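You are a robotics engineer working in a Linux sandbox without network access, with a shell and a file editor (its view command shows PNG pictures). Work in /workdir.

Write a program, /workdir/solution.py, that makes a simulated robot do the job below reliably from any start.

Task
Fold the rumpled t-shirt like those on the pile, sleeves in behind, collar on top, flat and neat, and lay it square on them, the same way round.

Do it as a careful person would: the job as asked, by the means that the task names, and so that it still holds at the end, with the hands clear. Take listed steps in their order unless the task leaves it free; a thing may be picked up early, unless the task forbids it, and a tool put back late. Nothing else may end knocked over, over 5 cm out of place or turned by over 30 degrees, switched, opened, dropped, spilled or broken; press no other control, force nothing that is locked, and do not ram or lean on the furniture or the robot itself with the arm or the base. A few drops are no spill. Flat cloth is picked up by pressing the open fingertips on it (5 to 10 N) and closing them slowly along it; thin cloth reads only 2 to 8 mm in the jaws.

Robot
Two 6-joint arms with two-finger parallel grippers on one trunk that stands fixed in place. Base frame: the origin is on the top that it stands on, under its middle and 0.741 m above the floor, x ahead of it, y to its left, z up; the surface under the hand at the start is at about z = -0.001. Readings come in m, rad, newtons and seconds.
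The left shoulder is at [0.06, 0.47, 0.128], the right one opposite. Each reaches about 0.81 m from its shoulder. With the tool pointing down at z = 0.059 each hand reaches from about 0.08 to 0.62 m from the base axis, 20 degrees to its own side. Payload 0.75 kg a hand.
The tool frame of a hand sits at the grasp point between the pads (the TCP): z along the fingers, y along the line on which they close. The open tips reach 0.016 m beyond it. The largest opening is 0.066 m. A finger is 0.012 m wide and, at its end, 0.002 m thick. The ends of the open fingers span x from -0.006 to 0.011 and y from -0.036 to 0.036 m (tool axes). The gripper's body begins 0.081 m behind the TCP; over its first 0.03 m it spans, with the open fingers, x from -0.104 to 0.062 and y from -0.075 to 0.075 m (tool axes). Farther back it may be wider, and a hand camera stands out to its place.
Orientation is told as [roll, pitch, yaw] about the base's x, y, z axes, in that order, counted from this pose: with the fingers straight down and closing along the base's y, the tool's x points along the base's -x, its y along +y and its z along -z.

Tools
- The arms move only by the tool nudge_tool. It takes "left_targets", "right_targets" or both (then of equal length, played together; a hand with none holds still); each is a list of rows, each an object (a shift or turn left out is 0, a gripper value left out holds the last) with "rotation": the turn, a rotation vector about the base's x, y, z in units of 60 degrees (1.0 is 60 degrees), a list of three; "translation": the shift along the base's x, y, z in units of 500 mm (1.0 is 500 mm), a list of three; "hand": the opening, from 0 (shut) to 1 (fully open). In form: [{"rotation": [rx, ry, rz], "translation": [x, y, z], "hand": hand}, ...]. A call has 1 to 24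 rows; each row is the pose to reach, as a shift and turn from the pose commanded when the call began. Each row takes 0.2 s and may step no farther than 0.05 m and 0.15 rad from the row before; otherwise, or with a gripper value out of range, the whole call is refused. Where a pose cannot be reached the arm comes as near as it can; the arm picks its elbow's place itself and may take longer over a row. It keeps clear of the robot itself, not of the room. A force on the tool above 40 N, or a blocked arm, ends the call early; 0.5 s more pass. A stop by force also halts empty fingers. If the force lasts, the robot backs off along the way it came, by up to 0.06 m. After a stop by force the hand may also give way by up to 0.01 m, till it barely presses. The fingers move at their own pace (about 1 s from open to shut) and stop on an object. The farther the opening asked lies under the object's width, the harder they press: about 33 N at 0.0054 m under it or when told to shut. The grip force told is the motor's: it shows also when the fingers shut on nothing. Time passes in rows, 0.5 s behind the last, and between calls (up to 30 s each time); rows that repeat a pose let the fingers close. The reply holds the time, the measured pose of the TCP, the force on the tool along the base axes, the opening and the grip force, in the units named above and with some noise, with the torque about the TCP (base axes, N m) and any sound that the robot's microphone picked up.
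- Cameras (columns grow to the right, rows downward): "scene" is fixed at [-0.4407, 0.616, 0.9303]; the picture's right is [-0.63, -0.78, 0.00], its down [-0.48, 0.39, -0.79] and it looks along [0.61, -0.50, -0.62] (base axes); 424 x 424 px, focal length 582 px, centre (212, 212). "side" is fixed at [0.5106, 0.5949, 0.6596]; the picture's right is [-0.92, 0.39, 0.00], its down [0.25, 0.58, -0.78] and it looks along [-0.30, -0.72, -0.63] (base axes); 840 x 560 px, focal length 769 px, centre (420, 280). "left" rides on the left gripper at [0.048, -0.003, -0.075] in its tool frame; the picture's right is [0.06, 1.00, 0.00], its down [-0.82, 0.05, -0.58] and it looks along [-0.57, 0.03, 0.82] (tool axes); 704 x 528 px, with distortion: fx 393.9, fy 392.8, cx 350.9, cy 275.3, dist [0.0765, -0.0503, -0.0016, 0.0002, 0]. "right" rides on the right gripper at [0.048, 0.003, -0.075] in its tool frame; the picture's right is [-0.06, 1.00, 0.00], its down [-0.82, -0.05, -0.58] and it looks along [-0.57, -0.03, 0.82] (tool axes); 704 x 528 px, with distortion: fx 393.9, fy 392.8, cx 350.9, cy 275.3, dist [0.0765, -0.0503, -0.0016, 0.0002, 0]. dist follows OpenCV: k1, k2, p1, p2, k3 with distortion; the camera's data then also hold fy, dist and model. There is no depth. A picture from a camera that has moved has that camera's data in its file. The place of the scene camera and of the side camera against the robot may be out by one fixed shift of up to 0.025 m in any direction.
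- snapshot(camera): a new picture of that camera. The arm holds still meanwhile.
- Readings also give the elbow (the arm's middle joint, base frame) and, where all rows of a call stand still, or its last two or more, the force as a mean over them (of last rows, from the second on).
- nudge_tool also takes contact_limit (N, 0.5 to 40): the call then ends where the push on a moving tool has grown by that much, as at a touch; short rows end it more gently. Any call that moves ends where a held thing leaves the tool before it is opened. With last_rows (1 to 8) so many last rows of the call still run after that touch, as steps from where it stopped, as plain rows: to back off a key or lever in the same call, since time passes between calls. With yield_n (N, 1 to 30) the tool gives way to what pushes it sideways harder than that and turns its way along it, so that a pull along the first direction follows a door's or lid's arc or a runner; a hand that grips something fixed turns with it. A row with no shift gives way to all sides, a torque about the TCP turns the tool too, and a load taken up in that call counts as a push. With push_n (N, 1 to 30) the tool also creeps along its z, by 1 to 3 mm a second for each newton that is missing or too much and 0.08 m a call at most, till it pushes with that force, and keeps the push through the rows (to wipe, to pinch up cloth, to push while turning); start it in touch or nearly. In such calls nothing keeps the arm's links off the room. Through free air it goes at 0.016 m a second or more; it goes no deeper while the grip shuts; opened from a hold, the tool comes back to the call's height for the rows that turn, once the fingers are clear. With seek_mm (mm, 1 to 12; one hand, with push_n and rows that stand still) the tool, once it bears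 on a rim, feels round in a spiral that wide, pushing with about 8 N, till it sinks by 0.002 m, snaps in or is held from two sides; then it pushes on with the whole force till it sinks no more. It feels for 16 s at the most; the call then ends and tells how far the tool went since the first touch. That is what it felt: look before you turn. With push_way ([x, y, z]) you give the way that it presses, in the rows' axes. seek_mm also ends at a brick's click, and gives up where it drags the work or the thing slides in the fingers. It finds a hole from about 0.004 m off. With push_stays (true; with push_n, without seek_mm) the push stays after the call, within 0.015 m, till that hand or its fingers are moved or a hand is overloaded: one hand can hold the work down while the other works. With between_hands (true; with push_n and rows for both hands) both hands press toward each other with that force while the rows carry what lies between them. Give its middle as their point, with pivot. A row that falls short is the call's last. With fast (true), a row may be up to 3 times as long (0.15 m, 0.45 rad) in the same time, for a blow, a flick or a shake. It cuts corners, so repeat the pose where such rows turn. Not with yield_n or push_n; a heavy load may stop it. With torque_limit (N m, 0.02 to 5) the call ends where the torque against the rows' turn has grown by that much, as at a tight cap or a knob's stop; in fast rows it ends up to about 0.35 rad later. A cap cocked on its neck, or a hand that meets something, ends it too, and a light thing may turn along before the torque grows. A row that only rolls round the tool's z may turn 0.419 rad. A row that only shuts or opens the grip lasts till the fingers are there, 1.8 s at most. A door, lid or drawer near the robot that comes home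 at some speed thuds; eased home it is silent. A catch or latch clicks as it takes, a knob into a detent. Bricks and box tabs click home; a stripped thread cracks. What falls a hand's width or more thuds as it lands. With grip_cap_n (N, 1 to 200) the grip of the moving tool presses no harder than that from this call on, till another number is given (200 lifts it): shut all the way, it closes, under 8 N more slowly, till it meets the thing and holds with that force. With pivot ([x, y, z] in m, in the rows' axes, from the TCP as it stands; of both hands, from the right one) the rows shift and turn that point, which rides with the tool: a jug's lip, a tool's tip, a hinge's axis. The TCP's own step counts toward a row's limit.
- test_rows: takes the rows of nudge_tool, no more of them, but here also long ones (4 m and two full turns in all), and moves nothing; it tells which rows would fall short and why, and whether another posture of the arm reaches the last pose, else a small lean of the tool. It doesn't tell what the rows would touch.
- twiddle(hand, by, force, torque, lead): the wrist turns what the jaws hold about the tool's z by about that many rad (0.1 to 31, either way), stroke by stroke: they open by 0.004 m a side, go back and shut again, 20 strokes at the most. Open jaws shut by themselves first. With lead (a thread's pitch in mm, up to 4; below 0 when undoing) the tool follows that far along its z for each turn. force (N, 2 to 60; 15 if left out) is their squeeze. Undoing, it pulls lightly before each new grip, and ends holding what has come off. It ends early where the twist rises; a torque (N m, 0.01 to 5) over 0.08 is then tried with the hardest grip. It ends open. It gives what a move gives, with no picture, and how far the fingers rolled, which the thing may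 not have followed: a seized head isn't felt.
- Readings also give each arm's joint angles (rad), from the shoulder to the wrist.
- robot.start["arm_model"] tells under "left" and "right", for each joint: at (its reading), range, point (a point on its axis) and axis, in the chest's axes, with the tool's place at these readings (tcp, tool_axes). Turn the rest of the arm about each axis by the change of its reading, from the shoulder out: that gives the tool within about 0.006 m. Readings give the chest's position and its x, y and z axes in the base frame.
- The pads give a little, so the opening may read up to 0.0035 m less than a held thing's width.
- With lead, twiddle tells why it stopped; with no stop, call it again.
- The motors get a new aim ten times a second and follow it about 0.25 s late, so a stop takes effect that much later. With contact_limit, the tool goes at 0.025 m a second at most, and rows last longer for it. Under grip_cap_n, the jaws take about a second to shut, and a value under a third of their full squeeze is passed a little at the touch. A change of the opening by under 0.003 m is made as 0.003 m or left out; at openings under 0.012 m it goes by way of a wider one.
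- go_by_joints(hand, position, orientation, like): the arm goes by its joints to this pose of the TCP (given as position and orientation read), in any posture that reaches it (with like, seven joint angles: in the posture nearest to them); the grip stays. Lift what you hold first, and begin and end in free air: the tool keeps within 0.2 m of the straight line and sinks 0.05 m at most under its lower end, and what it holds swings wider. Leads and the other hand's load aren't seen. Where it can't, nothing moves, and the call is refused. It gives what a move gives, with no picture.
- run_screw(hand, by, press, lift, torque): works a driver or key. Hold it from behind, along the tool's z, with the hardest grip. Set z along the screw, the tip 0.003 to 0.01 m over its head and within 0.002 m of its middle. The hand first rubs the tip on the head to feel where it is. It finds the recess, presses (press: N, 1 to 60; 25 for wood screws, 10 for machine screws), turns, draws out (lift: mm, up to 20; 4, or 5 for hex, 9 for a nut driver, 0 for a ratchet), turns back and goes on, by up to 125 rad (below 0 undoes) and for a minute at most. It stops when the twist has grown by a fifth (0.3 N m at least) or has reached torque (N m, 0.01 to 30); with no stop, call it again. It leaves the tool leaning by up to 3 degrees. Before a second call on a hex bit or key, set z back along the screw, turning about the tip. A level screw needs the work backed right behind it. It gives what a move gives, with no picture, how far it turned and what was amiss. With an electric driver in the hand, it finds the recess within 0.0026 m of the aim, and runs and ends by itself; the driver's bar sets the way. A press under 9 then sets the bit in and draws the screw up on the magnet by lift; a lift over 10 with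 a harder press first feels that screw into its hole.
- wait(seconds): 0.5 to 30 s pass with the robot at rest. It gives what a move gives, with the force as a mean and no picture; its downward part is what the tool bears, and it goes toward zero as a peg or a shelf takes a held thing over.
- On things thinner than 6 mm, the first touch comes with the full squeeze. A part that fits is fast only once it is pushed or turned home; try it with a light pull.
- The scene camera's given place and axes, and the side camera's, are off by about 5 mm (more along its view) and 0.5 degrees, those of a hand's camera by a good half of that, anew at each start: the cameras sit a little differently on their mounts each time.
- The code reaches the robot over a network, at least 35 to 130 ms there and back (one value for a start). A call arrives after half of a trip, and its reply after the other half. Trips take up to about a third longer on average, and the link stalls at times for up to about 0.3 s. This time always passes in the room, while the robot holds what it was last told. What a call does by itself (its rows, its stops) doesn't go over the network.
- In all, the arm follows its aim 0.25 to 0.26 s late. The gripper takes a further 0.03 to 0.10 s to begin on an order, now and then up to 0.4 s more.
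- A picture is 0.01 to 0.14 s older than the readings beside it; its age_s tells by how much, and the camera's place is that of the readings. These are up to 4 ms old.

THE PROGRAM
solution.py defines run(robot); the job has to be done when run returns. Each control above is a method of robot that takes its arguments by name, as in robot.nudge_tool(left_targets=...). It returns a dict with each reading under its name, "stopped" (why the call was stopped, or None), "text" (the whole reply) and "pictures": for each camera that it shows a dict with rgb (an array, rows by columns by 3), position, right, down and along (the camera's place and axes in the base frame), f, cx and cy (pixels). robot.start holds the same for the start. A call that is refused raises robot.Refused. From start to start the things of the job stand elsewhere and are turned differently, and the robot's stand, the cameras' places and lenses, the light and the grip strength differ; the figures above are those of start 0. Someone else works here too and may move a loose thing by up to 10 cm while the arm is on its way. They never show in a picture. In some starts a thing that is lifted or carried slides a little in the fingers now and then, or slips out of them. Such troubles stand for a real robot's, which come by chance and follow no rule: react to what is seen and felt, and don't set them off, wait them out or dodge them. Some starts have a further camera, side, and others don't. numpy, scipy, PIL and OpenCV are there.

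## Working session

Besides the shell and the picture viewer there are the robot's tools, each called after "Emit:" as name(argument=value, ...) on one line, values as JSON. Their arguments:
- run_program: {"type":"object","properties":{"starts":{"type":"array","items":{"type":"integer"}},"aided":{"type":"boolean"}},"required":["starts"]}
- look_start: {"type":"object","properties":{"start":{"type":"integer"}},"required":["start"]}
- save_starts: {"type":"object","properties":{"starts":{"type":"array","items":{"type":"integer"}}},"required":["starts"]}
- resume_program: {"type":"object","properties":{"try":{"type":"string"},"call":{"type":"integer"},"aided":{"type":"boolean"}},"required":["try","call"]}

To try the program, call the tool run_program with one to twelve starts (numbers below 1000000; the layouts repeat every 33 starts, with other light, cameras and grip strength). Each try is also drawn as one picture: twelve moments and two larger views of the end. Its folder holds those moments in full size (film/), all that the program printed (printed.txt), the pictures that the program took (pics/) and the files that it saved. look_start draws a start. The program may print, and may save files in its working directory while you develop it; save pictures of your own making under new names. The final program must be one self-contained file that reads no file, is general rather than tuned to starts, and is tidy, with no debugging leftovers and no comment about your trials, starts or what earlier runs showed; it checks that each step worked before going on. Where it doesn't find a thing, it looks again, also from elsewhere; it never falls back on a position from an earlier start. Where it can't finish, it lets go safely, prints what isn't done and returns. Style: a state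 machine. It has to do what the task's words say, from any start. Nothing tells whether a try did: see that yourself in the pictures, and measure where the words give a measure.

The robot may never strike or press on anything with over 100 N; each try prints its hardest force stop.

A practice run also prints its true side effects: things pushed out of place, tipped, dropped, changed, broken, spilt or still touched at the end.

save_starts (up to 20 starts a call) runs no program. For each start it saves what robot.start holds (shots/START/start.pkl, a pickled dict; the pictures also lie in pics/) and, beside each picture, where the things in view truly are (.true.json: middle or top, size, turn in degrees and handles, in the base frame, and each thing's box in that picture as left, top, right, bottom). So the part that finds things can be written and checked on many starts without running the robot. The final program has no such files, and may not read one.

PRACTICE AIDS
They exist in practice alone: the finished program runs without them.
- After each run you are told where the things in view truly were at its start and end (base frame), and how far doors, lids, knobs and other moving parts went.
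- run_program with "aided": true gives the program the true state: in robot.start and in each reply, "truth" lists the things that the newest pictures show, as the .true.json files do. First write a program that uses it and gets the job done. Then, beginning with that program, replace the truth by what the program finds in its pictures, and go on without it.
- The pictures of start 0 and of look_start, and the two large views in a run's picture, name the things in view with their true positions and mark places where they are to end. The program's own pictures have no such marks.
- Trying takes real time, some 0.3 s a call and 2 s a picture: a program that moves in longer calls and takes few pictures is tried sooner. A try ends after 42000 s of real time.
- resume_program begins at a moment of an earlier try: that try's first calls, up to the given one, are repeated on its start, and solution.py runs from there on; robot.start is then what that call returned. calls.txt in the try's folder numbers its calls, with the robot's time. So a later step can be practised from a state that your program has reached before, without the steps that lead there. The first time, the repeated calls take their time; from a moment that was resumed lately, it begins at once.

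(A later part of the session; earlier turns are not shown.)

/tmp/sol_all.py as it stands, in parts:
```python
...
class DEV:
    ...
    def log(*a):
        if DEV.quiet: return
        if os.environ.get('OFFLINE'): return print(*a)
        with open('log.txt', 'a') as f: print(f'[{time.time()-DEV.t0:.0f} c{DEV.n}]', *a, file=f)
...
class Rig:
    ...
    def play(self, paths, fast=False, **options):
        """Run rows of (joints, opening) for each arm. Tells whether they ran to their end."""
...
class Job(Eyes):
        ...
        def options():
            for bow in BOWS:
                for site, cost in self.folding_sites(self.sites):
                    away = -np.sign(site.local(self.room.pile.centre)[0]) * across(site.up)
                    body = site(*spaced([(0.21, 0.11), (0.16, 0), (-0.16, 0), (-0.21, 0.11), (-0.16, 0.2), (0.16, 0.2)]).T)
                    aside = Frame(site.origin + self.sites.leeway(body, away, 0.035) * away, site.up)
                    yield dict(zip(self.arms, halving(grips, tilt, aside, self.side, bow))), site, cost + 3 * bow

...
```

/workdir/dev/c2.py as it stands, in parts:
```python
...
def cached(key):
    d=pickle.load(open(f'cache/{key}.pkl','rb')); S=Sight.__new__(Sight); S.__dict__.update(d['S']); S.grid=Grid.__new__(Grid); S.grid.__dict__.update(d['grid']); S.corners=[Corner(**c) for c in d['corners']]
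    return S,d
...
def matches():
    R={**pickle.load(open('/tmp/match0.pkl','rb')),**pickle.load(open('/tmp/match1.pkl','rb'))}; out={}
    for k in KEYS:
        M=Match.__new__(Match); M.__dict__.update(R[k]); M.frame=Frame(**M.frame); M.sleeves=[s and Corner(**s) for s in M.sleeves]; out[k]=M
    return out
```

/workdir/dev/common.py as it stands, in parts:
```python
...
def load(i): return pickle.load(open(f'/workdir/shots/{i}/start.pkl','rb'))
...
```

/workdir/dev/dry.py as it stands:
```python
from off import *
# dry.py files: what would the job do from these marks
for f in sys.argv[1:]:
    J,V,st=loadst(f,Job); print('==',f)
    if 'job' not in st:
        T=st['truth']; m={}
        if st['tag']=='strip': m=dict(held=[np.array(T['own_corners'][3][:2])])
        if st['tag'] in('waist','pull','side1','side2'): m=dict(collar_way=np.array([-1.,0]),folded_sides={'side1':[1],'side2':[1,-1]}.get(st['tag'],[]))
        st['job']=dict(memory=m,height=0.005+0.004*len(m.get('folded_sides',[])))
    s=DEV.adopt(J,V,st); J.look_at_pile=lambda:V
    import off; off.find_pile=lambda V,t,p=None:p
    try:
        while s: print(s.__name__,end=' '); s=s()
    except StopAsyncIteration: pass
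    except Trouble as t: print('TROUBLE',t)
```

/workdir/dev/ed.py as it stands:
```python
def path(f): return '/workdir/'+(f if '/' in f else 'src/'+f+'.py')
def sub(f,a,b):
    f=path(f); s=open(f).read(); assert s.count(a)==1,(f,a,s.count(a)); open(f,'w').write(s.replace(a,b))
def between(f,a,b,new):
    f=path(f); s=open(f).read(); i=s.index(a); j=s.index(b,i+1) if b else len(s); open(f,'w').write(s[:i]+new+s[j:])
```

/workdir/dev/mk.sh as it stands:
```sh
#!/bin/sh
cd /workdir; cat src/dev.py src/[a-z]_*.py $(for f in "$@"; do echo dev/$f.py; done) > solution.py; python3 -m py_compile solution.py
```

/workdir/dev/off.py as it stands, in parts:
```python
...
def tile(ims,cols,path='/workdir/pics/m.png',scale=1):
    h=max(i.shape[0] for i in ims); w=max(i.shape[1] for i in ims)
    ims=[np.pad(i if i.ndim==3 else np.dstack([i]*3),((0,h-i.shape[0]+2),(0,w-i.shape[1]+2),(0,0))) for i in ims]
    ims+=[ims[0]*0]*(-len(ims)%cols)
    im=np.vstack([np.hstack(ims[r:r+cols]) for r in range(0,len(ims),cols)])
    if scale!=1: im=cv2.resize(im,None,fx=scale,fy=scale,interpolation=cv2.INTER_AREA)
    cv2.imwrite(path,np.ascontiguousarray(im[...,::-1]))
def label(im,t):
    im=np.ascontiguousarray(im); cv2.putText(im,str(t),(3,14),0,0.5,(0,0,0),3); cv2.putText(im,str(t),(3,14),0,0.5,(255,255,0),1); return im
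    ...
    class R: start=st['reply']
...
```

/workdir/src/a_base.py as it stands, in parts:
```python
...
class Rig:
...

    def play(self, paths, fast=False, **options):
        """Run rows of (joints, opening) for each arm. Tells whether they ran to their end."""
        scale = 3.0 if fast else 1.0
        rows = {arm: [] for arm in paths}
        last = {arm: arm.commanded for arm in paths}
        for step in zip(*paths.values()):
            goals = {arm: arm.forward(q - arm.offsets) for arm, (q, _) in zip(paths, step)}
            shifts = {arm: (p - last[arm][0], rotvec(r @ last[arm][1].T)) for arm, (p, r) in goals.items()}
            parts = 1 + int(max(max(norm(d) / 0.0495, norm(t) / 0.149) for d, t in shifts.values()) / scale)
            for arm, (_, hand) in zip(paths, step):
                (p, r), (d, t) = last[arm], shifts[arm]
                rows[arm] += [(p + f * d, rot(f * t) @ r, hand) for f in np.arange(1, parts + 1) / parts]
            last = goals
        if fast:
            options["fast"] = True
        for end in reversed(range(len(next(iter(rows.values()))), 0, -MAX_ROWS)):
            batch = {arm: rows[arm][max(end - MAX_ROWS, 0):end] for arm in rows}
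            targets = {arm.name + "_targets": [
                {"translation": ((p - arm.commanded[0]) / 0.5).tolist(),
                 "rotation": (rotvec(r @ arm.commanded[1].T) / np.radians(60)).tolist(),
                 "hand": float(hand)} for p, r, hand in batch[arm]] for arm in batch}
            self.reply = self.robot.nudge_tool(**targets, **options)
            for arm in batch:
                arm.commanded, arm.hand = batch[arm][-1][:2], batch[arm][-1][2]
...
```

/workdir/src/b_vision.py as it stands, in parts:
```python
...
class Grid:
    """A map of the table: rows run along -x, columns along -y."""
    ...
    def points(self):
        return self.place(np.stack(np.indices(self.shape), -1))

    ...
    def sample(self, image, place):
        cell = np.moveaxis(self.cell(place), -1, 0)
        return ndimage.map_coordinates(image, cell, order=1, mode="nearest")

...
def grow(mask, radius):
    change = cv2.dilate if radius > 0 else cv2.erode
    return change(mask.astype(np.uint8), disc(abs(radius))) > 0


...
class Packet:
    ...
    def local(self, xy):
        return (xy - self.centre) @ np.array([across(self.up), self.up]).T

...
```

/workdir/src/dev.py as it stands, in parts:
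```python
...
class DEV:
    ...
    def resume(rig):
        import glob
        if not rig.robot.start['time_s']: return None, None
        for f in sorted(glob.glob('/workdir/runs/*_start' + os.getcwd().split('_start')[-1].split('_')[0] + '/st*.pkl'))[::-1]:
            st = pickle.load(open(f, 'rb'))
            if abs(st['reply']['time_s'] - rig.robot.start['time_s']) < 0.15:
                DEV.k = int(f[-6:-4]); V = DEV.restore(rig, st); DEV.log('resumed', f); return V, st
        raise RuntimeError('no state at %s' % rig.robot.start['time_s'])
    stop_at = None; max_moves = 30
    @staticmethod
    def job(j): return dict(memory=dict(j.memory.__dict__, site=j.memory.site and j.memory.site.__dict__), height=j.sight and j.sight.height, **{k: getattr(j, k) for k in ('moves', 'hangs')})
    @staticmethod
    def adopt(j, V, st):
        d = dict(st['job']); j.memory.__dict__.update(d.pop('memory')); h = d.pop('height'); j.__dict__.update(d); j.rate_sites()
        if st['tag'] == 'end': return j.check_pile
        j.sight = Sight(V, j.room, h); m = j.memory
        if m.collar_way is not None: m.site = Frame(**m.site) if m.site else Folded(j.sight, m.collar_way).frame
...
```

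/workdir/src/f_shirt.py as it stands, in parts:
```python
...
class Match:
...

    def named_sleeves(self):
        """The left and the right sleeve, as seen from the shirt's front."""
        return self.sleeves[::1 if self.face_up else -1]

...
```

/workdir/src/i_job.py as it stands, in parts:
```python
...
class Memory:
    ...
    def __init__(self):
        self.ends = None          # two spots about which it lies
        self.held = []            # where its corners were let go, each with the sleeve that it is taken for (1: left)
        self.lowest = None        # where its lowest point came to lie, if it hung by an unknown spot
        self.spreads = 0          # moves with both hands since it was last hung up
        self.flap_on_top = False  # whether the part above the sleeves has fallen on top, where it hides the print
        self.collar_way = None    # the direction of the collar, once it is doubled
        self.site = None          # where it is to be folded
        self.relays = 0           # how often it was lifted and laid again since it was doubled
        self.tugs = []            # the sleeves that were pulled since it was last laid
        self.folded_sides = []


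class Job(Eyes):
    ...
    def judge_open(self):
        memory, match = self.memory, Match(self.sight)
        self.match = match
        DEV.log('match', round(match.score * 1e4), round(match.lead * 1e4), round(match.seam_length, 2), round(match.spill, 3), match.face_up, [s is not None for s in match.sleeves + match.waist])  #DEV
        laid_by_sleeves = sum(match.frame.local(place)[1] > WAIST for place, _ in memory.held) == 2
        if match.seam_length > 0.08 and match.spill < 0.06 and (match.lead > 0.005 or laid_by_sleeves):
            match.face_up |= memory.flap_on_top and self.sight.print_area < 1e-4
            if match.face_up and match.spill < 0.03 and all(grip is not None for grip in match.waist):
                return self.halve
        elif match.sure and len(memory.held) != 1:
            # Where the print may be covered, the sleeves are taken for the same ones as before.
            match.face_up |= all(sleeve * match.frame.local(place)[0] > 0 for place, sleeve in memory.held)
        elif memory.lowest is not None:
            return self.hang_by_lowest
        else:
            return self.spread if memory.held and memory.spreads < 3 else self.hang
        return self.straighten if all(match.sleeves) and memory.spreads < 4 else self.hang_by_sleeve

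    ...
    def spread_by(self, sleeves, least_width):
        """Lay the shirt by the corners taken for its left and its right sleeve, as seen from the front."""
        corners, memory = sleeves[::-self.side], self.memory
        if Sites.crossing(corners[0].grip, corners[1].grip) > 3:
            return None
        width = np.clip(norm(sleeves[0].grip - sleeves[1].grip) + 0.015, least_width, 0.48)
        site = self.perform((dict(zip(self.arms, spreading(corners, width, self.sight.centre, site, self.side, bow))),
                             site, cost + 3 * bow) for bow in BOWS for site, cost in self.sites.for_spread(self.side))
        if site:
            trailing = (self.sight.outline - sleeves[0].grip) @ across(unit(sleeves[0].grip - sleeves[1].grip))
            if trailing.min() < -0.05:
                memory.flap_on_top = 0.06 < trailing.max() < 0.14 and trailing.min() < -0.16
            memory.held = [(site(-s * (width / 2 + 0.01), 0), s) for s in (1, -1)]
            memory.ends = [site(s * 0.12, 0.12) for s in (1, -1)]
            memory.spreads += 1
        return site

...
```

View /workdir/pics/m.png

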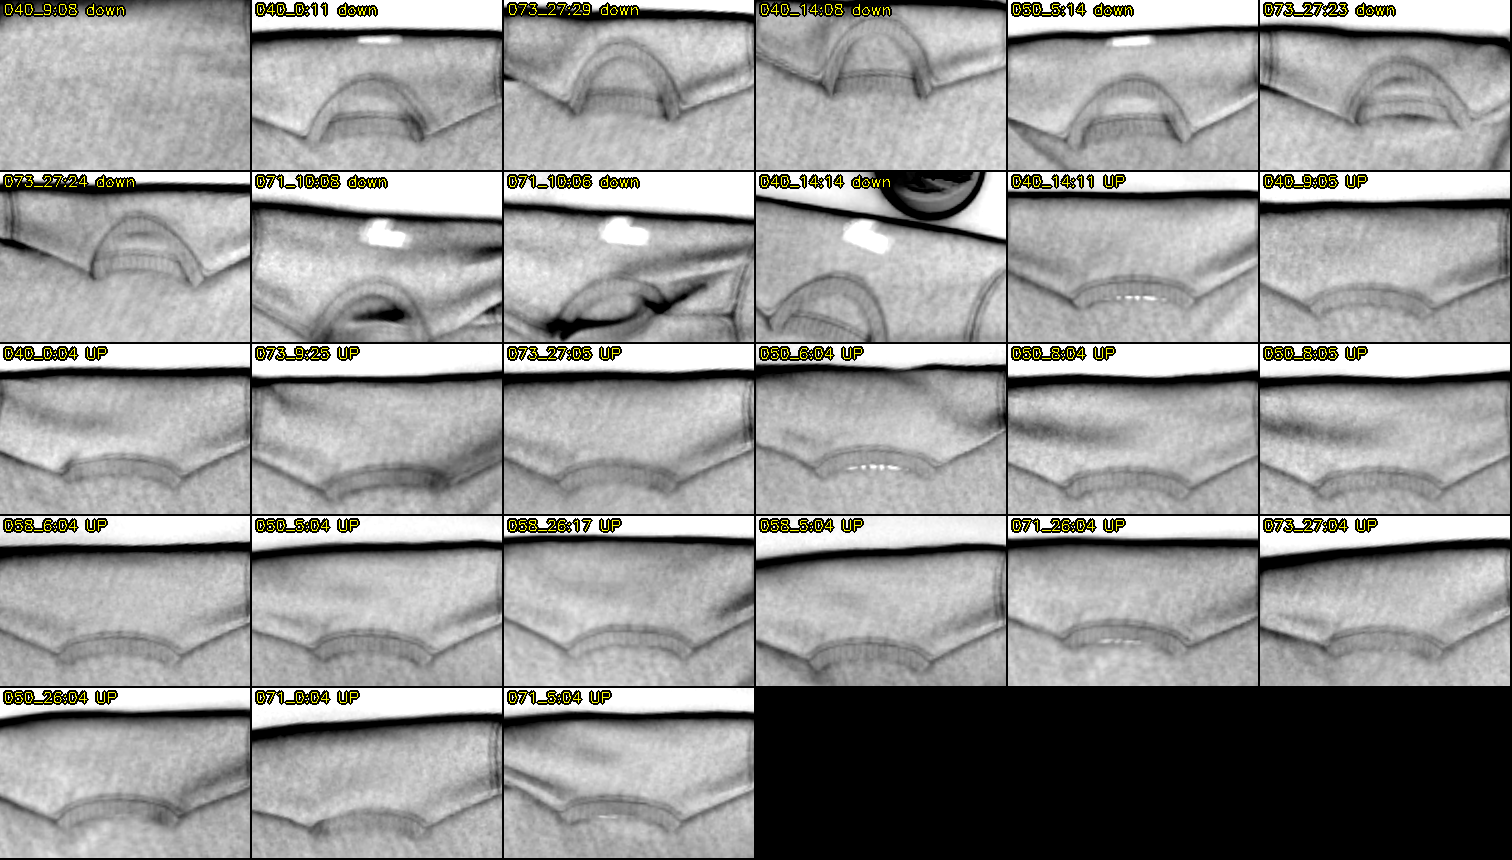

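```bash
cd /workdir/dev && PYTHONPATH=. python - <<'E'
from ed import *
sub('f_shirt','''    def named_sleeves(self):''','''    def shows_nape(self, sight):
        """Whether the collar has fallen over the chest, and shows its shallow back, not its deep front."""
        chest, patch = Grid((-0.12, 0.15), (0.12, 0.33), 0.002), Grid((-0.08, -0.02), (0.08, 0.07), 0.002)
        places = self.frame(*np.moveaxis(chest.points(), -1, 0))
        shade = sight.grid.sample(np.log(sight.mosaic.colour[..., 0] + 0.01), places)
        detail = np.clip(ndimage.median_filter(shade, (5, 25)) - shade, -0.05, 0.12)
        detail *= sight.grid.sample(grow(sight.mask, -6).astype(np.float32), places)
        u, v = np.moveaxis(patch.points(), -1, 0)

        def likeness(*depths):
            ribs = [abs(v - depth * (1 - abs(u / 0.054) ** 2.3)) < 0.007 * np.hypot(1, 700 * depth * u) for depth in depths]
            ribs = np.any(ribs, 0) & (v > -0.006) & (abs(u) < 0.06)
            return cv2.matchTemplate(detail, ribs.astype(np.float32), cv2.TM_CCOEFF_NORMED).max()

        DEV.nape = likeness(0.017), likeness(0.017, 0.058)  #DEV
        return likeness(0.017) > max(likeness(0.017, 0.058), 0.45)

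    def named_sleeves(self):''')
sub('i_job','match.face_up |= memory.flap_on_top and self.sight.print_area < 1e-4','match.face_up |= match.shows_nape(self.sight)')
between('i_job','            trailing = (self.sight','            memory.held = [(site(-s','')
between('i_job','        self.flap_on_top = False','        self.collar_way = None','')
E
sed -n 9,34p ../src/b_vision.py; cat > c7.py <<'E'
from c2 import *
MM=matches(); R=[]
class Mo: pass
for k,M in MM.items():
    if not (M.seam_length>0.08 and M.spill<0.06 and M.lead>0.004): continue
    S,d=cached(k); T=np.array(d['truth']['own_corners'])[:,:2]; up=M.frame.local(T[0])[0]>M.frame.local(T[1])[0]
    S.mosaic=Mo(); S.mosaic.colour=d['col'].astype('f4')/220; r=M.shows_nape(S); R.append((bool(up),bool(M.face_up),'%d/%d'%tuple(np.array(DEV.nape)*100)))
import itertools
for g,it in itertools.groupby(sorted(R),key=lambda r:r[:2]): print(g,*[r[2] for r in it])
E
python c7.py
```

```text
class Grid:
    """A map of the table: rows run along -x, columns along -y."""

    def __init__(self, low, high, step):
        self.high, self.step = np.asarray(high, float), step
        self.shape = tuple(np.round((self.high - low) / step).astype(int))

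    def points(self):
        return self.place(np.stack(np.indices(self.shape), -1))

    def place(self, cell):
        return self.high - np.asarray(cell) * self.step

    def cell(self, place):
        return (self.high - np.asarray(place)) / self.step

    def sample(self, image, place):
        cell = np.moveaxis(self.cell(place), -1, 0)
        return ndimage.map_coordinates(image, cell, order=1, mode="nearest")

    def polygon(self, corners):
        image = np.zeros(self.shape, np.uint8)
        cv2.fillPoly(image, [np.round(self.cell(corners)[:, ::-1] * 16).astype(np.int32)], 1, shift=4)
        return image > 0


(False, False) 19/15 21/26 34/39 38/31 39/30 41/31 43/23 44/30 50/46 53/46
(True, False) 30/17 36/23 37/25 39/20 39/29 39/30 40/28 40/30 41/19 42/23 43/27 43/35 44/25 47/31 48/25 50/32 51/27
(True, True) 14/16 16/17 17/19 18/16 18/19 18/21 19/17 20/20 20/24 21/18 21/21 21/23 21/24 22/19 22/20 24/20 25/22 26/21 26/22 26/25 27/21 28/22 29/19 29/21 29/24 29/25 30/19 30/25 31/33 32/30 33/24 33/24 34/32 36/28 36/28 38/30 38/35 39/35 41/21 42/28 42/35 43/33 43/36 43/37 44/26 44/33 44/36 45/30 45/37 46/27 47/38 47/39 50/33 58/42
```

```bash
cd /workdir/dev && cat > c8.py <<'E'
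from c2 import *
MM=matches(); D=[]
for k,M in MM.items():
    if not (M.seam_length>0.08 and M.spill<0.06 and M.lead>0.004): continue
    S,d=cached(k); T=np.array(d['truth']['own_corners'])[:,:2]; up=M.frame.local(T[0])[0]>M.frame.local(T[1])[0]
    chest=Grid((-0.14, 0.15), (0.14, 0.34), 0.002) if not M.face_up else Grid((-0.14, 0.0), (0.14, 0.19), 0.002)
    places=M.frame(*np.moveaxis(chest.points(),-1,0))
    D.append((k,'plain' if M.face_up else 'up' if up else 'down',S.grid.sample(np.log(d['col'][...,0].astype('f4')/220+0.01),places),S.grid.sample(grow(S.mask,-5).astype('f4'),places)))
pickle.dump(D,open('/tmp/nape.pkl','wb'))
E
python c8.py; cat > c9.py <<'E'
from off import *
import itertools
D=pickle.load(open('/tmp/nape.pkl','rb'))
patch=Grid((-0.1,-0.014),(0.1,0.076),0.002); u,v=np.moveaxis(patch.points(),-1,0); a=abs(u)
def arc(depth,half,p=2.3): 
    f=v-depth*(1-(a/half)**p); return f/np.hypot(*np.gradient(f,0.002))
back=((abs(arc(0.015,0.056))<0.006)&(a<0.06))|((a>0.055)&(abs(v-0.002-0.42*(a-0.06))<0.002))
front=((abs(arc(0.056,0.052))<0.007)&(v>-0.004))|((abs(arc(0.012,0.07))<0.007)&(a<0.05))|((a>0.055)&(abs(v-0.002-0.42*(a-0.06))<0.002))
R=[];ims=[]
for k,kind,sh,m in D:
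    det=np.clip(ndimage.grey_closing(ndimage.gaussian_filter(sh,0.6),(3,11))-ndimage.gaussian_filter(sh,0.6),0.02,0.1)*m+0.02*(1-m)
    c=[cv2.matchTemplate(det,ndimage.gaussian_filter(t.astype('f4'),0.8),cv2.TM_CCOEFF_NORMED).max() for t in (back,front)]
    R.append((kind,'%d/%d'%tuple(np.array(c)*100)))
    if kind!='plain': ims.append(label(np.dstack([(det.T*2500).astype('u1')]*3),kind))
for g,it in itertools.groupby(sorted(R),key=lambda r:r[0]): print(g,*[r[1] for r in it])
tile([back.T.astype('u1')*255,front.T.astype('u1')*255]+ims,8)
E
python c9.py
```

```text
down 16/12 25/23 34/25 35/20 38/40 41/27 41/29 45/31 54/38 55/43
plain 10/10 10/11 10/20 10/9 11/10 11/10 11/12 11/8 12/10 12/13 12/8 12/8 12/9 13/11 13/13 13/35 13/6 14/11 14/8 14/9 14/9 15/10 15/11 15/12 15/13 15/13 15/13 16/11 16/16 16/7 17/11 18/12 18/14 18/18 18/18 19/13 19/16 19/18 20/14 21/12 21/13 23/13 25/20 27/16 36/29 37/31 44/30 7/11 8/7 9/10 9/12 9/12 9/13 9/6
up 25/20 28/10 28/19 29/17 29/23 30/23 31/14 31/26 31/27 31/29 32/21 36/16 36/16 39/26 44/23 47/26 51/26
```

View /workdir/pics/m.png

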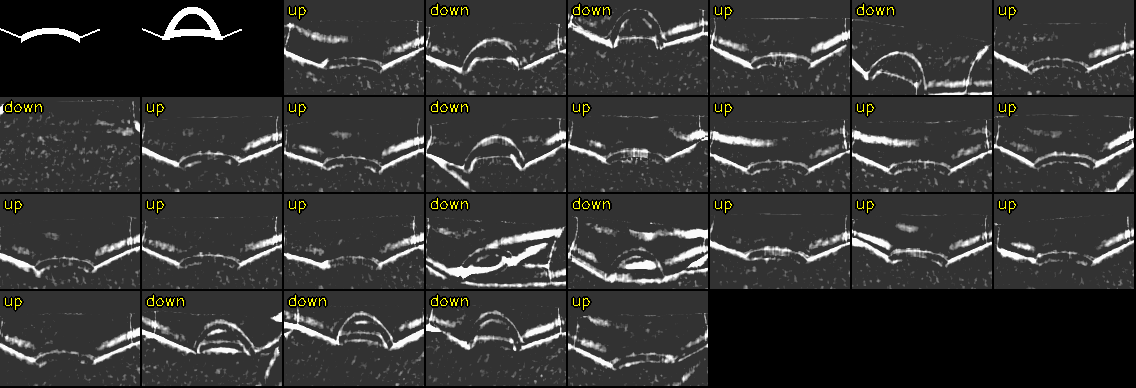

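```bash
cd /workdir/dev && cat > c9.py <<'E'
from off import *
import itertools
D=pickle.load(open('/tmp/nape.pkl','rb'))
u,v=np.moveaxis(Grid((-0.046,-0.05),(0.046,0.002),0.002).points(),-1,0)
R=[]
for k,kind,sh,m in D:
    sh=ndimage.gaussian_filter(sh,0.6); det=np.clip((ndimage.grey_closing(sh,(3,7))-sh)/0.06,0,1)*m
    c=max(cv2.matchTemplate(det,(t/t.sum()).astype('f4'),cv2.TM_CCORR).max() for t in [abs(v+b*u*u)<0.001 for b in (13,15,17,19,21)])
    R.append((kind,'%d/%d'%(np.median(det[np.r_[15:40,100:125]].max(1))*100,c*100)))
for g,it in itertools.groupby(sorted(R),key=lambda r:r[0]): print(g,*[r[1] for r in it])
E
python c9.py
```

```text
down 100/63 100/66 100/74 100/80 100/81 100/83 100/87 100/88 100/91 69/41
plain 100/22 100/25 100/25 100/27 100/27 100/27 100/27 100/27 100/27 100/27 100/27 100/28 100/28 100/28 100/29 100/29 100/29 100/29 100/30 100/30 100/30 100/31 100/32 100/33 100/34 100/42 100/44 100/54 44/20 45/23 49/20 49/20 49/23 50/21 51/24 53/22 53/26 54/22 54/41 58/28 61/28 63/28 65/28 70/18 78/22 81/23 88/30 92/35 93/23 95/26 95/26 96/21 96/33 97/27
up 100/57 100/57 100/58 100/59 100/59 100/59 100/59 100/59 100/60 100/60 100/61 100/61 100/61 100/62 100/63 100/67 100/70
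```

```bash
cd /workdir/dev && cat > c9.py <<'E'
from off import *
import itertools
D=pickle.load(open('/tmp/nape.pkl','rb'))
R=[]
for k,kind,sh,m in D:
    sh=ndimage.gaussian_filter(sh,0.6); det=np.clip((ndimage.grey_closing(sh,(3,7))-sh)/0.06,0,1)*m
    def strength(curve,ends):
        u,v=np.moveaxis(Grid((-0.1,-0.05),(0.1,0.05),0.002).points(),-1,0); line=abs(v-curve(u))<0.001
        parts=[line&(u>a)&(u<b) for a,b in ends]
        return np.min([cv2.filter2D(det,-1,p/p.sum(),borderType=cv2.BORDER_CONSTANT) for p in parts],0).max()
    c=max(strength(lambda u:-b*u*u,((-0.047,-0.022),(-0.022,0.022),(0.022,0.047))) for b in (13,15,17,19,21))
    s=max(strength(lambda u:0.42*abs(u)+t*u,((-0.1,-0.062),(0.062,0.1))) for t in (-0.06,0,0.06))
    R.append((kind,'%d/%d'%(s*100,c*100)))
for g,it in itertools.groupby(sorted(R),key=lambda r:r[0]): print(g,*[r[1] for r in it])
E
python c9.py
```

```text
down 100/53 100/63 100/79 35/33 59/83 69/51 97/64 98/58 98/59 98/83
plain 17/22 19/32 21/15 21/18 21/28 22/18 22/21 22/25 23/18 23/19 23/19 23/21 23/22 23/25 24/18 24/23 24/27 24/29 24/30 24/31 24/31 24/32 25/20 25/20 25/20 25/29 25/30 25/31 25/32 26/21 26/24 26/24 26/25 26/27 26/27 26/32 26/32 26/34 27/24 27/28 28/23 28/25 28/28 28/31 29/24 29/26 29/29 29/34 29/35 30/28 30/31 31/37 32/29 33/28
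up 100/34 100/35 100/36 100/36 100/37 100/38 100/38 100/38 100/38 100/40 100/41 100/42 100/44 100/46 100/49 83/42 98/46
```

```bash
cd /workdir/dev && cat > c9.py <<'E'
from off import *
D=pickle.load(open('/tmp/nape.pkl','rb'))
u,v=np.moveaxis(Grid((-0.1,-0.06),(0.1,0.06),0.002).points(),-1,0)
for size,floor,ends in product(((3,7),(7,7)),(0,0.015),((-0.047,-0.022,0.022,0.047),(-0.05,-0.037,-0.015,0.015,0.037,0.05))):
  R={}
  for k,kind,sh,m in D:
    sh=ndimage.gaussian_filter(sh,0.6); det=np.clip((ndimage.grey_closing(sh,size)-sh-floor)/0.06,0,1)*m
    def strength(curve,ends):
        line=abs(v-curve)<0.001; parts=[line&(u>a)&(u<b) for a,b in ends]
        return np.min([cv2.filter2D(det,-1,p/p.sum(),borderType=cv2.BORDER_CONSTANT) for p in parts],0).max()
    c=max(strength(-b*u*u,zip(ends,ends[1:])) for b in (13,15,17,19,21))
    s=max(strength(0.42*abs(u)+t*u,((-0.1,-0.062),(0.062,0.1))) for t in (-0.06,0,0.06))
    R.setdefault(kind,[]).append((int(s*100),int(c*100)))
  print(size,floor,len(ends),'down',sorted(c for s,c in R['down']),'up',sorted(c for s,c in R['up'])[-5:],'sh',min(s for s,c in R['up']),max(s for s,c in R['plain']))
E
python c9.py
```

```text
(3, 7) 0 4 down [33, 51, 53, 58, 59, 63, 64, 79, 83, 83] up [42, 44, 46, 46, 49] sh 83 33
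(3, 7) 0 6 down [24, 40, 43, 43, 44, 45, 48, 63, 64, 73] up [33, 35, 35, 37, 41] sh 83 33
(3, 7) 0.015 4 down [17, 38, 39, 45, 47, 50, 53, 58, 64, 68] up [32, 33, 34, 35, 36] sh 61 24
(3, 7) 0.015 6 down [7, 22, 24, 25, 30, 30, 36, 39, 40, 52] up [20, 21, 21, 21, 28] sh 61 24
(7, 7) 0 4 down [40, 63, 67, 69, 72, 76, 82, 89, 92, 94] up [52, 53, 54, 56, 59] sh 91 49
(7, 7) 0 6 down [37, 54, 55, 57, 64, 68, 73, 74, 83, 87] up [41, 41, 43, 45, 45] sh 91 49
(7, 7) 0.015 4 down [22, 53, 56, 57, 58, 58, 59, 71, 82, 84] up [42, 42, 42, 45, 46] sh 79 28
(7, 7) 0.015 6 down [16, 34, 36, 38, 43, 48, 49, 52, 68, 68] up [23, 25, 26, 32, 32] sh 79 28
```

```bash
cd /workdir/dev && PYTHONPATH=. python - <<'E'
from ed import *
between('f_shirt','    def shows_nape(self','    def named_sleeves','''    def shows_nape(self, sight):
        """Whether the shoulders have fallen over the chest and show their back, which lacks the deep neckline."""
        chest = self.frame(*np.moveaxis(Grid((-0.14, 0.15), (0.14, 0.34), 0.002).points(), -1, 0))
        shade = ndimage.gaussian_filter(sight.grid.sample(np.log(sight.mosaic.colour[..., 0] + 0.01), chest), 0.6)
        lines = np.clip((ndimage.grey_closing(shade, 7) - shade - 0.015) / 0.06, 0, 1)
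        lines *= sight.grid.sample(grow(sight.mask, -5).astype(np.float32), chest)
        u, v = np.moveaxis(Grid((-0.1, -0.06), (0.1, 0.06), 0.002).points(), -1, 0)

        def strength(curve, spans):
            parts = [(abs(v - curve) < 0.001) & (u > low) & (u < high) for low, high in spans]
            return np.min([cv2.filter2D(lines, -1, part / part.sum(), borderType=cv2.BORDER_CONSTANT) for part in parts], 0).max()

        shoulders = max(strength(0.42 * abs(u) + slant * u, [(-0.1, -0.062), (0.062, 0.1)]) for slant in (-0.06, 0, 0.06))
        neckline = max(strength(-bend * u ** 2, [(-0.047, -0.022), (-0.022, 0.022), (0.022, 0.047)]) for bend in range(13, 22, 2))
        DEV.nape = shoulders, neckline; DEV.log('nape', np.array(DEV.nape))  #DEV
        return shoulders > 0.5 and neckline < 0.53

''')
sub('i_job','match.face_up |= match.shows_nape(self.sight)','match.face_up = match.face_up or match.shows_nape(self.sight)')
sub('a_base','def play(self, paths, fast=False, **options):','def play(self, paths, **options):')
sub('a_base','        scale = 3.0 if fast else 1.0\n','')
sub('a_base',' for d, t in shifts.values()) / scale)',' for d, t in shifts.values()))')
sub('a_base','''        if fast:
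            options["fast"] = True
''','')
sub('dev','max_moves = 30','max_moves = 16')
E
python c7.py | head -2; ./mk.sh;  python dry.py ../runs/073_start9/st2[5-9].pkl ../runs/073_start27/st0[34].pkl ../runs/073_start22/st0[1-5].pkl 2>&1 | cut -c1-70 | grep -v "^==" | paste - -; grep -n "fast" ../src/*.py
```

```text
(False, False) 100/53 100/58 100/84 26/22 64/57 70/82 96/56 96/58 97/59 98/71
(True, False) 100/25 100/27 100/32 100/32 100/33 100/35 100/36 100/39 100/42 100/42 79/32 97/37 97/42 98/32 99/32 99/45 99/46
judge judge_open match 236 111 0.26 0.0 False [True, True, True, True]	nape [0.792 0.326]
halve plan 0.74 [('right', 0.23, array([ 0.358, -0.05 ]), array([ 0.36	judge judge_half half [0.323 0.222 0.219] [0.217 0.116] [-0.187  0.111
tug plan 0.02 [('right', 0.02, array([ 0.251, -0.069]), array([ 0.199,	judge judge_half half [0.325 0.218 0.216] [0.223 0.123] [-0.243  0.109
tug plan 0.05 [('left', 0.05, array([0.365, 0.261]), array([0.388, 0.3	judge judge_half half [0.325 0.22  0.215] [0.245 0.116] [-0.246  0.106
fold_side plan 0.04 [('left', 0.04, array([0.388, 0.329]), array([0.29	judge judge_sides sides [0.234 0.216] [0.119 0.182 0.202 0.158 0.122] 
fold_side plan 0.26 [('left', 0.26, array([ 0.223, -0.097]), array([0.	judge judge_open match 172 65 0.0 0.002 False [True, True, True, False
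straighten plan 0.59 [('right', 0.16, array([0.256, 0.003]), array([ 0	judge judge_open match 198 66 0.23 0.004 False [True, True, False, Tru
nape [0.977 0.419]	straighten plan 0.6 [('right', 0.3, array([ 0.497, -0.132]), array([ 0
judge judge_open match 61 8 0.0 0.007 False [False, False, False, Fals	hang plan 0.86 [('left', 0.65, array([0.151, 0.154]), array([0.42, 0.4
judge judge_open match 109 7 0.07 0.001 True [True, False, False, Fals	spread plan 0.4 [('right', 0.22, array([0.277, 0.026]), array([ 0.495,
judge judge_open match 298 287 0.25 0.002 True [True, True, True, True	halve plan 1.01 [('right', 0.22, array([ 0.393, -0.075]), array([ 0.36
judge judge_half half [0.321 0.23  0.209] [0.233 0.14 ] [-0.166  0.128	relay plan 1.03 [('right', 0.24, array([ 0.366, -0.035]), array([ 0.36
judge judge_half half [0.321 0.226 0.214] [0.242 0.123] [-0.185  0.13 	tug plan 0.02 [('left', 0.02, array([0.286, 0.255]), array([0.292, 0.3
```

Emit:
run_program(starts=[50,51,54,56,61,63,65,59,68,52,34,76], aided=true)

```text
start 50: the program ran to its end; ended at 435 s after 244 calls; force stops 0; side effects: none; picture: runs/080_start50/film.png
truly, at the start (base frame, m): red t-shirt middle [0.194, -0.159, 0.021], its own corners (two of the hem, then the upper outer ends) [[0.243, -0.132, 0.002], [0.191, -0.165, 0.001], [0.157, -0.099, 0.0], [0.246, -0.27, 0.001]], the middle of its top edge [0.151, -0.197, 0.001], 22% lying open; folded red t-shirt middle [0.279, 0.204, 0.031], turned 92.0 degrees; folded red t-shirt middle [0.267, 0.196, 0.009], turned 90.0 degrees
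truly, at the end (base frame, m): red t-shirt middle [0.302, 0.201, 0.057], its own corners (two of the hem, then the upper outer ends) [[0.216, 0.162, 0.055], [0.223, 0.244, 0.06], [0.281, 0.254, 0.042], [0.31, 0.18, 0.042]], the middle of its top edge [0.177, 0.211, 0.043], 27% lying open; folded red t-shirt middle [0.279, 0.204, 0.031], turned 92.0 degrees; folded red t-shirt middle [0.267, 0.196, 0.009], turned 90.0 degrees
The t-shirt lies folded on the pile.

start 51: the program ran to its end; ended at 471 s after 251 calls; force stops 0; side effects: none; picture: runs/080_start51/film.png
truly, at the start (base frame, m): red t-shirt middle [0.217, -0.127, 0.019], its own corners (two of the hem, then the upper outer ends) [[0.27, -0.112, 0.0], [0.212, -0.132, -0.001], [0.195, -0.061, -0.002], [0.242, -0.248, -0.001]], the middle of its top edge [0.166, -0.155, -0.001], 22% lying open; folded red t-shirt middle [0.186, 0.2, 0.028], turned 82.0 degrees; folded red t-shirt middle [0.176, 0.203, 0.007], turned 80.0 degrees
truly, at the end (base frame, m): red t-shirt middle [0.207, 0.194, 0.053], its own corners (two of the hem, then the upper outer ends) [[0.113, 0.157, 0.055], [0.132, 0.235, 0.053], [0.22, 0.237, 0.043], [0.212, 0.14, 0.04]], the middle of its top edge [0.086, 0.218, 0.04], 27% lying open; folded red t-shirt middle [0.186, 0.2, 0.028], turned 82.0 degrees; folded red t-shirt middle [0.176, 0.203, 0.007], turned 80.0 degrees
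The t-shirt lies folded on the pile.

start 54: the program ran to its end; ended at 470 s after 249 calls; force stops 0; side effects: none; picture: runs/080_start54/film.png
truly, at the start (base frame, m): red t-shirt middle [0.15, -0.158, 0.016], its own corners (two of the hem, then the upper outer ends) [[0.196, -0.127, -0.003], [0.146, -0.164, -0.004], [0.108, -0.101, -0.005], [0.21, -0.265, -0.004]], the middle of its top edge [0.109, -0.199, -0.004], 22% lying open; folded red t-shirt middle [0.268, 0.304, 0.025], turned 76.0 degrees; folded red t-shirt middle [0.258, 0.304, 0.004], turned 74.0 degrees
truly, at the end (base frame, m): red t-shirt middle [0.289, 0.295, 0.05], its own corners (two of the hem, then the upper outer ends) [[0.191, 0.262, 0.046], [0.237, 0.357, 0.046], [0.283, 0.313, 0.037], [0.25, 0.3, 0.038]], the middle of its top edge [0.173, 0.328, 0.037], 30% lying open; folded red t-shirt middle [0.268, 0.304, 0.025], turned 76.0 degrees; folded red t-shirt middle [0.258, 0.304, 0.004], turned 74.0 degrees
The t-shirt lies folded on the pile.

start 56: the program ran to its end; ended at 398 s after 226 calls; force stops 0; side effects: none; picture: runs/080_start56/film.png
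truly, at the start (base frame, m): red t-shirt middle [0.258, -0.117, 0.013], its own corners (two of the hem, then the upper outer ends) [[0.312, -0.105, -0.006], [0.253, -0.122, -0.007], [0.239, -0.05, -0.008], [0.277, -0.239, -0.007]], the middle of its top edge [0.206, -0.142, -0.007], 22% lying open; folded red t-shirt middle [0.202, 0.2, 0.022], turned 55.0 degrees; folded red t-shirt middle [0.193, 0.197, 0.001], turned 52.0 degrees
truly, at the end (base frame, m): red t-shirt middle [0.207, 0.181, 0.048], its own corners (two of the hem, then the upper outer ends) [[0.107, 0.182, 0.048], [0.144, 0.239, 0.034], [0.207, 0.235, 0.04], [0.188, 0.217, 0.058]], the middle of its top edge [0.107, 0.242, 0.034], 27% lying open; folded red t-shirt middle [0.202, 0.2, 0.022], turned 55.0 degrees; folded red t-shirt middle [0.193, 0.197, 0.001], turned 52.0 degrees
The t-shirt lies folded on the pile.

start 61: the program ran to its end; ended at 455 s after 251 calls; force stops 0; side effects: none; picture: runs/080_start61/film.png
truly, at the start (base frame, m): red t-shirt middle [0.245, 0.22, 0.014], its own corners (two of the hem, then the upper outer ends) [[0.197, 0.192, -0.005], [0.248, 0.226, -0.006], [0.283, 0.161, -0.007], [0.19, 0.33, -0.006]], the middle of its top edge [0.287, 0.259, -0.006], 22% lying open; folded red t-shirt middle [0.246, -0.245, 0.023], turned -105.0 degrees; folded red t-shirt middle [0.256, -0.249, 0.002], turned -108.0 degrees
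truly, at the end (base frame, m): red t-shirt middle [0.218, -0.237, 0.046], its own corners (two of the hem, then the upper outer ends) [[0.306, -0.2, 0.043], [0.285, -0.295, 0.043], [0.224, -0.241, 0.04], [0.227, -0.197, 0.035]], the middle of its top edge [0.336, -0.273, 0.036], 31% lying open; folded red t-shirt middle [0.246, -0.245, 0.023], turned -105.0 degrees; folded red t-shirt middle [0.256, -0.249, 0.002], turned -108.0 degrees
The t-shirt lies folded on the pile.

start 63: the program ran to its end; ended at 471 s after 234 calls; force stops 0; side effects: none; picture: runs/080_start63/film.png
truly, at the start (base frame, m): red t-shirt middle [0.168, -0.042, 0.017], its own corners (two of the hem, then the upper outer ends) [[0.219, -0.021, -0.002], [0.164, -0.048, -0.003], [0.138, 0.021, -0.004], [0.207, -0.159, -0.003]], the middle of its top edge [0.121, -0.076, -0.003], 22% lying open; folded red t-shirt middle [0.127, 0.224, 0.026], turned 72.0 degrees
truly, at the end (base frame, m): red t-shirt middle [0.155, 0.212, 0.05], its own corners (two of the hem, then the upper outer ends) [[0.039, 0.185, 0.042], [0.099, 0.285, 0.055], [0.161, 0.249, 0.038], [0.107, 0.209, 0.042]], the middle of its top edge [0.044, 0.254, 0.038], 29% lying open; folded red t-shirt middle [0.127, 0.224, 0.026], turned 72.0 degrees; folded red t-shirt middle [0.117, 0.222, 0.005], turned 69.0 degrees
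The t-shirt lies folded on the pile.

start 65: the program ran to its end; ended at 418 s after 226 calls; force stops 0; side effects: none; picture: runs/080_start65/film.png
truly, at the start (base frame, m): red t-shirt middle [0.175, -0.19, 0.015], its own corners (two of the hem, then the upper outer ends) [[0.23, -0.18, -0.004], [0.17, -0.195, -0.005], [0.159, -0.122, -0.006], [0.19, -0.313, -0.005]], the middle of its top edge [0.122, -0.213, -0.005], 22% lying open; folded red t-shirt middle [0.18, 0.249, 0.024], turned 113.0 degrees; folded red t-shirt middle [0.172, 0.236, 0.003], turned 110.0 degrees
truly, at the end (base frame, m): red t-shirt middle [0.206, 0.261, 0.049], its own corners (two of the hem, then the upper outer ends) [[0.146, 0.189, 0.048], [0.111, 0.271, 0.047], [0.184, 0.301, 0.042], [0.202, 0.249, 0.036]], the middle of its top edge [0.093, 0.215, 0.036], 29% lying open; folded red t-shirt middle [0.179, 0.25, 0.024], turned 114.0 degrees; folded red t-shirt middle [0.171, 0.237, 0.003], turned 111.0 degrees
The t-shirt lies folded on the pile.

start 59: the program ran to its end; ended at 554 s after 302 calls; force stops 0; side effects: none; picture: runs/080_start59/film.png
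truly, at the start (base frame, m): red t-shirt middle [0.206, -0.056, 0.021], its own corners (two of the hem, then the upper outer ends) [[0.158, -0.083, 0.002], [0.21, -0.049, 0.001], [0.244, -0.115, 0.001], [0.154, 0.056, 0.001]], the middle of its top edge [0.25, -0.017, 0.001], 22% lying open; folded red t-shirt middle [0.261, -0.314, 0.031], turned -117.0 degrees; folded red t-shirt middle [0.269, -0.311, 0.01], turned -120.0 degrees
truly, at the end (base frame, m): red t-shirt middle [0.226, -0.302, 0.057], its own corners (two of the hem, then the upper outer ends) [[0.312, -0.288, 0.049], [0.268, -0.383, 0.059], [0.224, -0.352, 0.047], [0.29, -0.306, 0.044]], the middle of its top edge [0.323, -0.367, 0.043], 27% lying open; folded red t-shirt middle [0.261, -0.314, 0.031], turned -117.0 degrees; folded red t-shirt middle [0.269, -0.311, 0.01], turned -120.0 degrees
The t-shirt lies folded on the pile.

start 68: the program ran to its end; ended at 845 s after 440 calls; force stops 0; side effects: none; picture: runs/080_start68/film.png
truly, at the start (base frame, m): red t-shirt middle [0.09, 0.137, 0.017], its own corners (two of the hem, then the upper outer ends) [[0.035, 0.138, -0.002], [0.096, 0.141, -0.003], [0.093, 0.067, -0.003], [0.101, 0.26, -0.003]], the middle of its top edge [0.147, 0.149, -0.003], 22% lying open
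truly, at the end (base frame, m): red t-shirt middle [0.242, 0.162, 0.006], its own corners (two of the hem, then the upper outer ends) [[0.153, 0.29, 0.006], [0.181, 0.075, 0.006], [0.211, 0.193, 0.019], [0.21, 0.361, 0.007]], the middle of its top edge [0.113, 0.12, -0.001], 40% lying open; folded red t-shirt middle [-0.065, -0.171, 0.027], turned -118.0 degrees
Not done: the t-shirt does not lie neatly folded on the pile.

start 52: the program ran to its end; ended at 905 s after 461 calls; force stops 0; side effects: none; picture: runs/080_start52/film.png
truly, at the start (base frame, m): red t-shirt middle [0.109, -0.125, 0.013], its own corners (two of the hem, then the upper outer ends) [[0.16, -0.101, -0.006], [0.105, -0.131, -0.007], [0.077, -0.063, -0.008], [0.154, -0.24, -0.007]], the middle of its top edge [0.064, -0.16, -0.007], 22% lying open
truly, at the end (base frame, m): red t-shirt middle [0.22, 0.02, 0.0], its own corners (two of the hem, then the upper outer ends) [[0.306, -0.076, 0.003], [0.314, 0.143, 0.0], [0.235, 0.216, -0.001], [0.239, 0.052, 0.011]], the middle of its top edge [0.342, -0.014, -0.007], 41% lying open; folded red t-shirt middle [0.045, 0.231, 0.022], turned 119.0 degrees; folded red t-shirt middle [0.039, 0.216, 0.001], turned 116.0 degrees
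Not done: the t-shirt does not lie neatly folded on the pile.

start 34: the program ran to its end; ended at 895 s after 476 calls; force stops 0; side effects: none; picture: runs/080_start34/film.png
truly, at the start (base frame, m): red t-shirt middle [0.187, 0.11, 0.014], its own corners (two of the hem, then the upper outer ends) [[0.157, 0.064, -0.005], [0.187, 0.117, -0.006], [0.248, 0.076, -0.007], [0.088, 0.184, -0.006]], the middle of its top edge [0.207, 0.164, -0.006], 22% lying open; folded red t-shirt middle [0.301, -0.235, 0.023], turned -109.0 degrees; folded red t-shirt middle [0.309, -0.229, 0.002], turned -111.0 degrees
truly, at the end (base frame, m): red t-shirt middle [0.301, 0.238, 0.012], its own corners (two of the hem, then the upper outer ends) [[0.333, 0.347, 0.0], [0.311, 0.416, 0.001], [0.316, 0.188, -0.002], [0.213, 0.119, 0.004]], the middle of its top edge [0.273, 0.136, 0.002], 33% lying open; folded red t-shirt middle [0.301, -0.234, 0.023], turned -109.0 degrees; folded red t-shirt middle [0.309, -0.229, 0.002], turned -111.0 degrees
Not done: the t-shirt does not lie neatly folded on the pile.

start 76: the program ran to its end; ended at 846 s after 439 calls; force stops 0; side effects: none; picture: runs/080_start76/film.png
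truly, at the start (base frame, m): red t-shirt middle [0.188, 0.238, 0.014], its own corners (two of the hem, then the upper outer ends) [[0.138, 0.214, -0.005], [0.192, 0.244, -0.006], [0.222, 0.177, -0.007], [0.142, 0.352, -0.006]], the middle of its top edge [0.233, 0.274, -0.006], 22% lying open; folded red t-shirt middle [0.206, -0.17, 0.023], turned -62.0 degrees; folded red t-shirt middle [0.211, -0.166, 0.002], turned -64.0 degrees
truly, at the end (base frame, m): red t-shirt middle [0.416, 0.136, -0.002], its own corners (two of the hem, then the upper outer ends) [[0.271, 0.346, -0.006], [0.178, 0.048, -0.002], [0.438, -0.129, 0.014], [0.537, 0.338, 0.002]], the middle of its top edge [0.424, 0.126, 0.002], 73% lying open; folded red t-shirt middle [0.206, -0.17, 0.023], turned -62.0 degrees; folded red t-shirt middle [0.211, -0.166, 0.002], turned -64.0 degrees
Not done: the t-shirt does not lie neatly folded on the pile.
```

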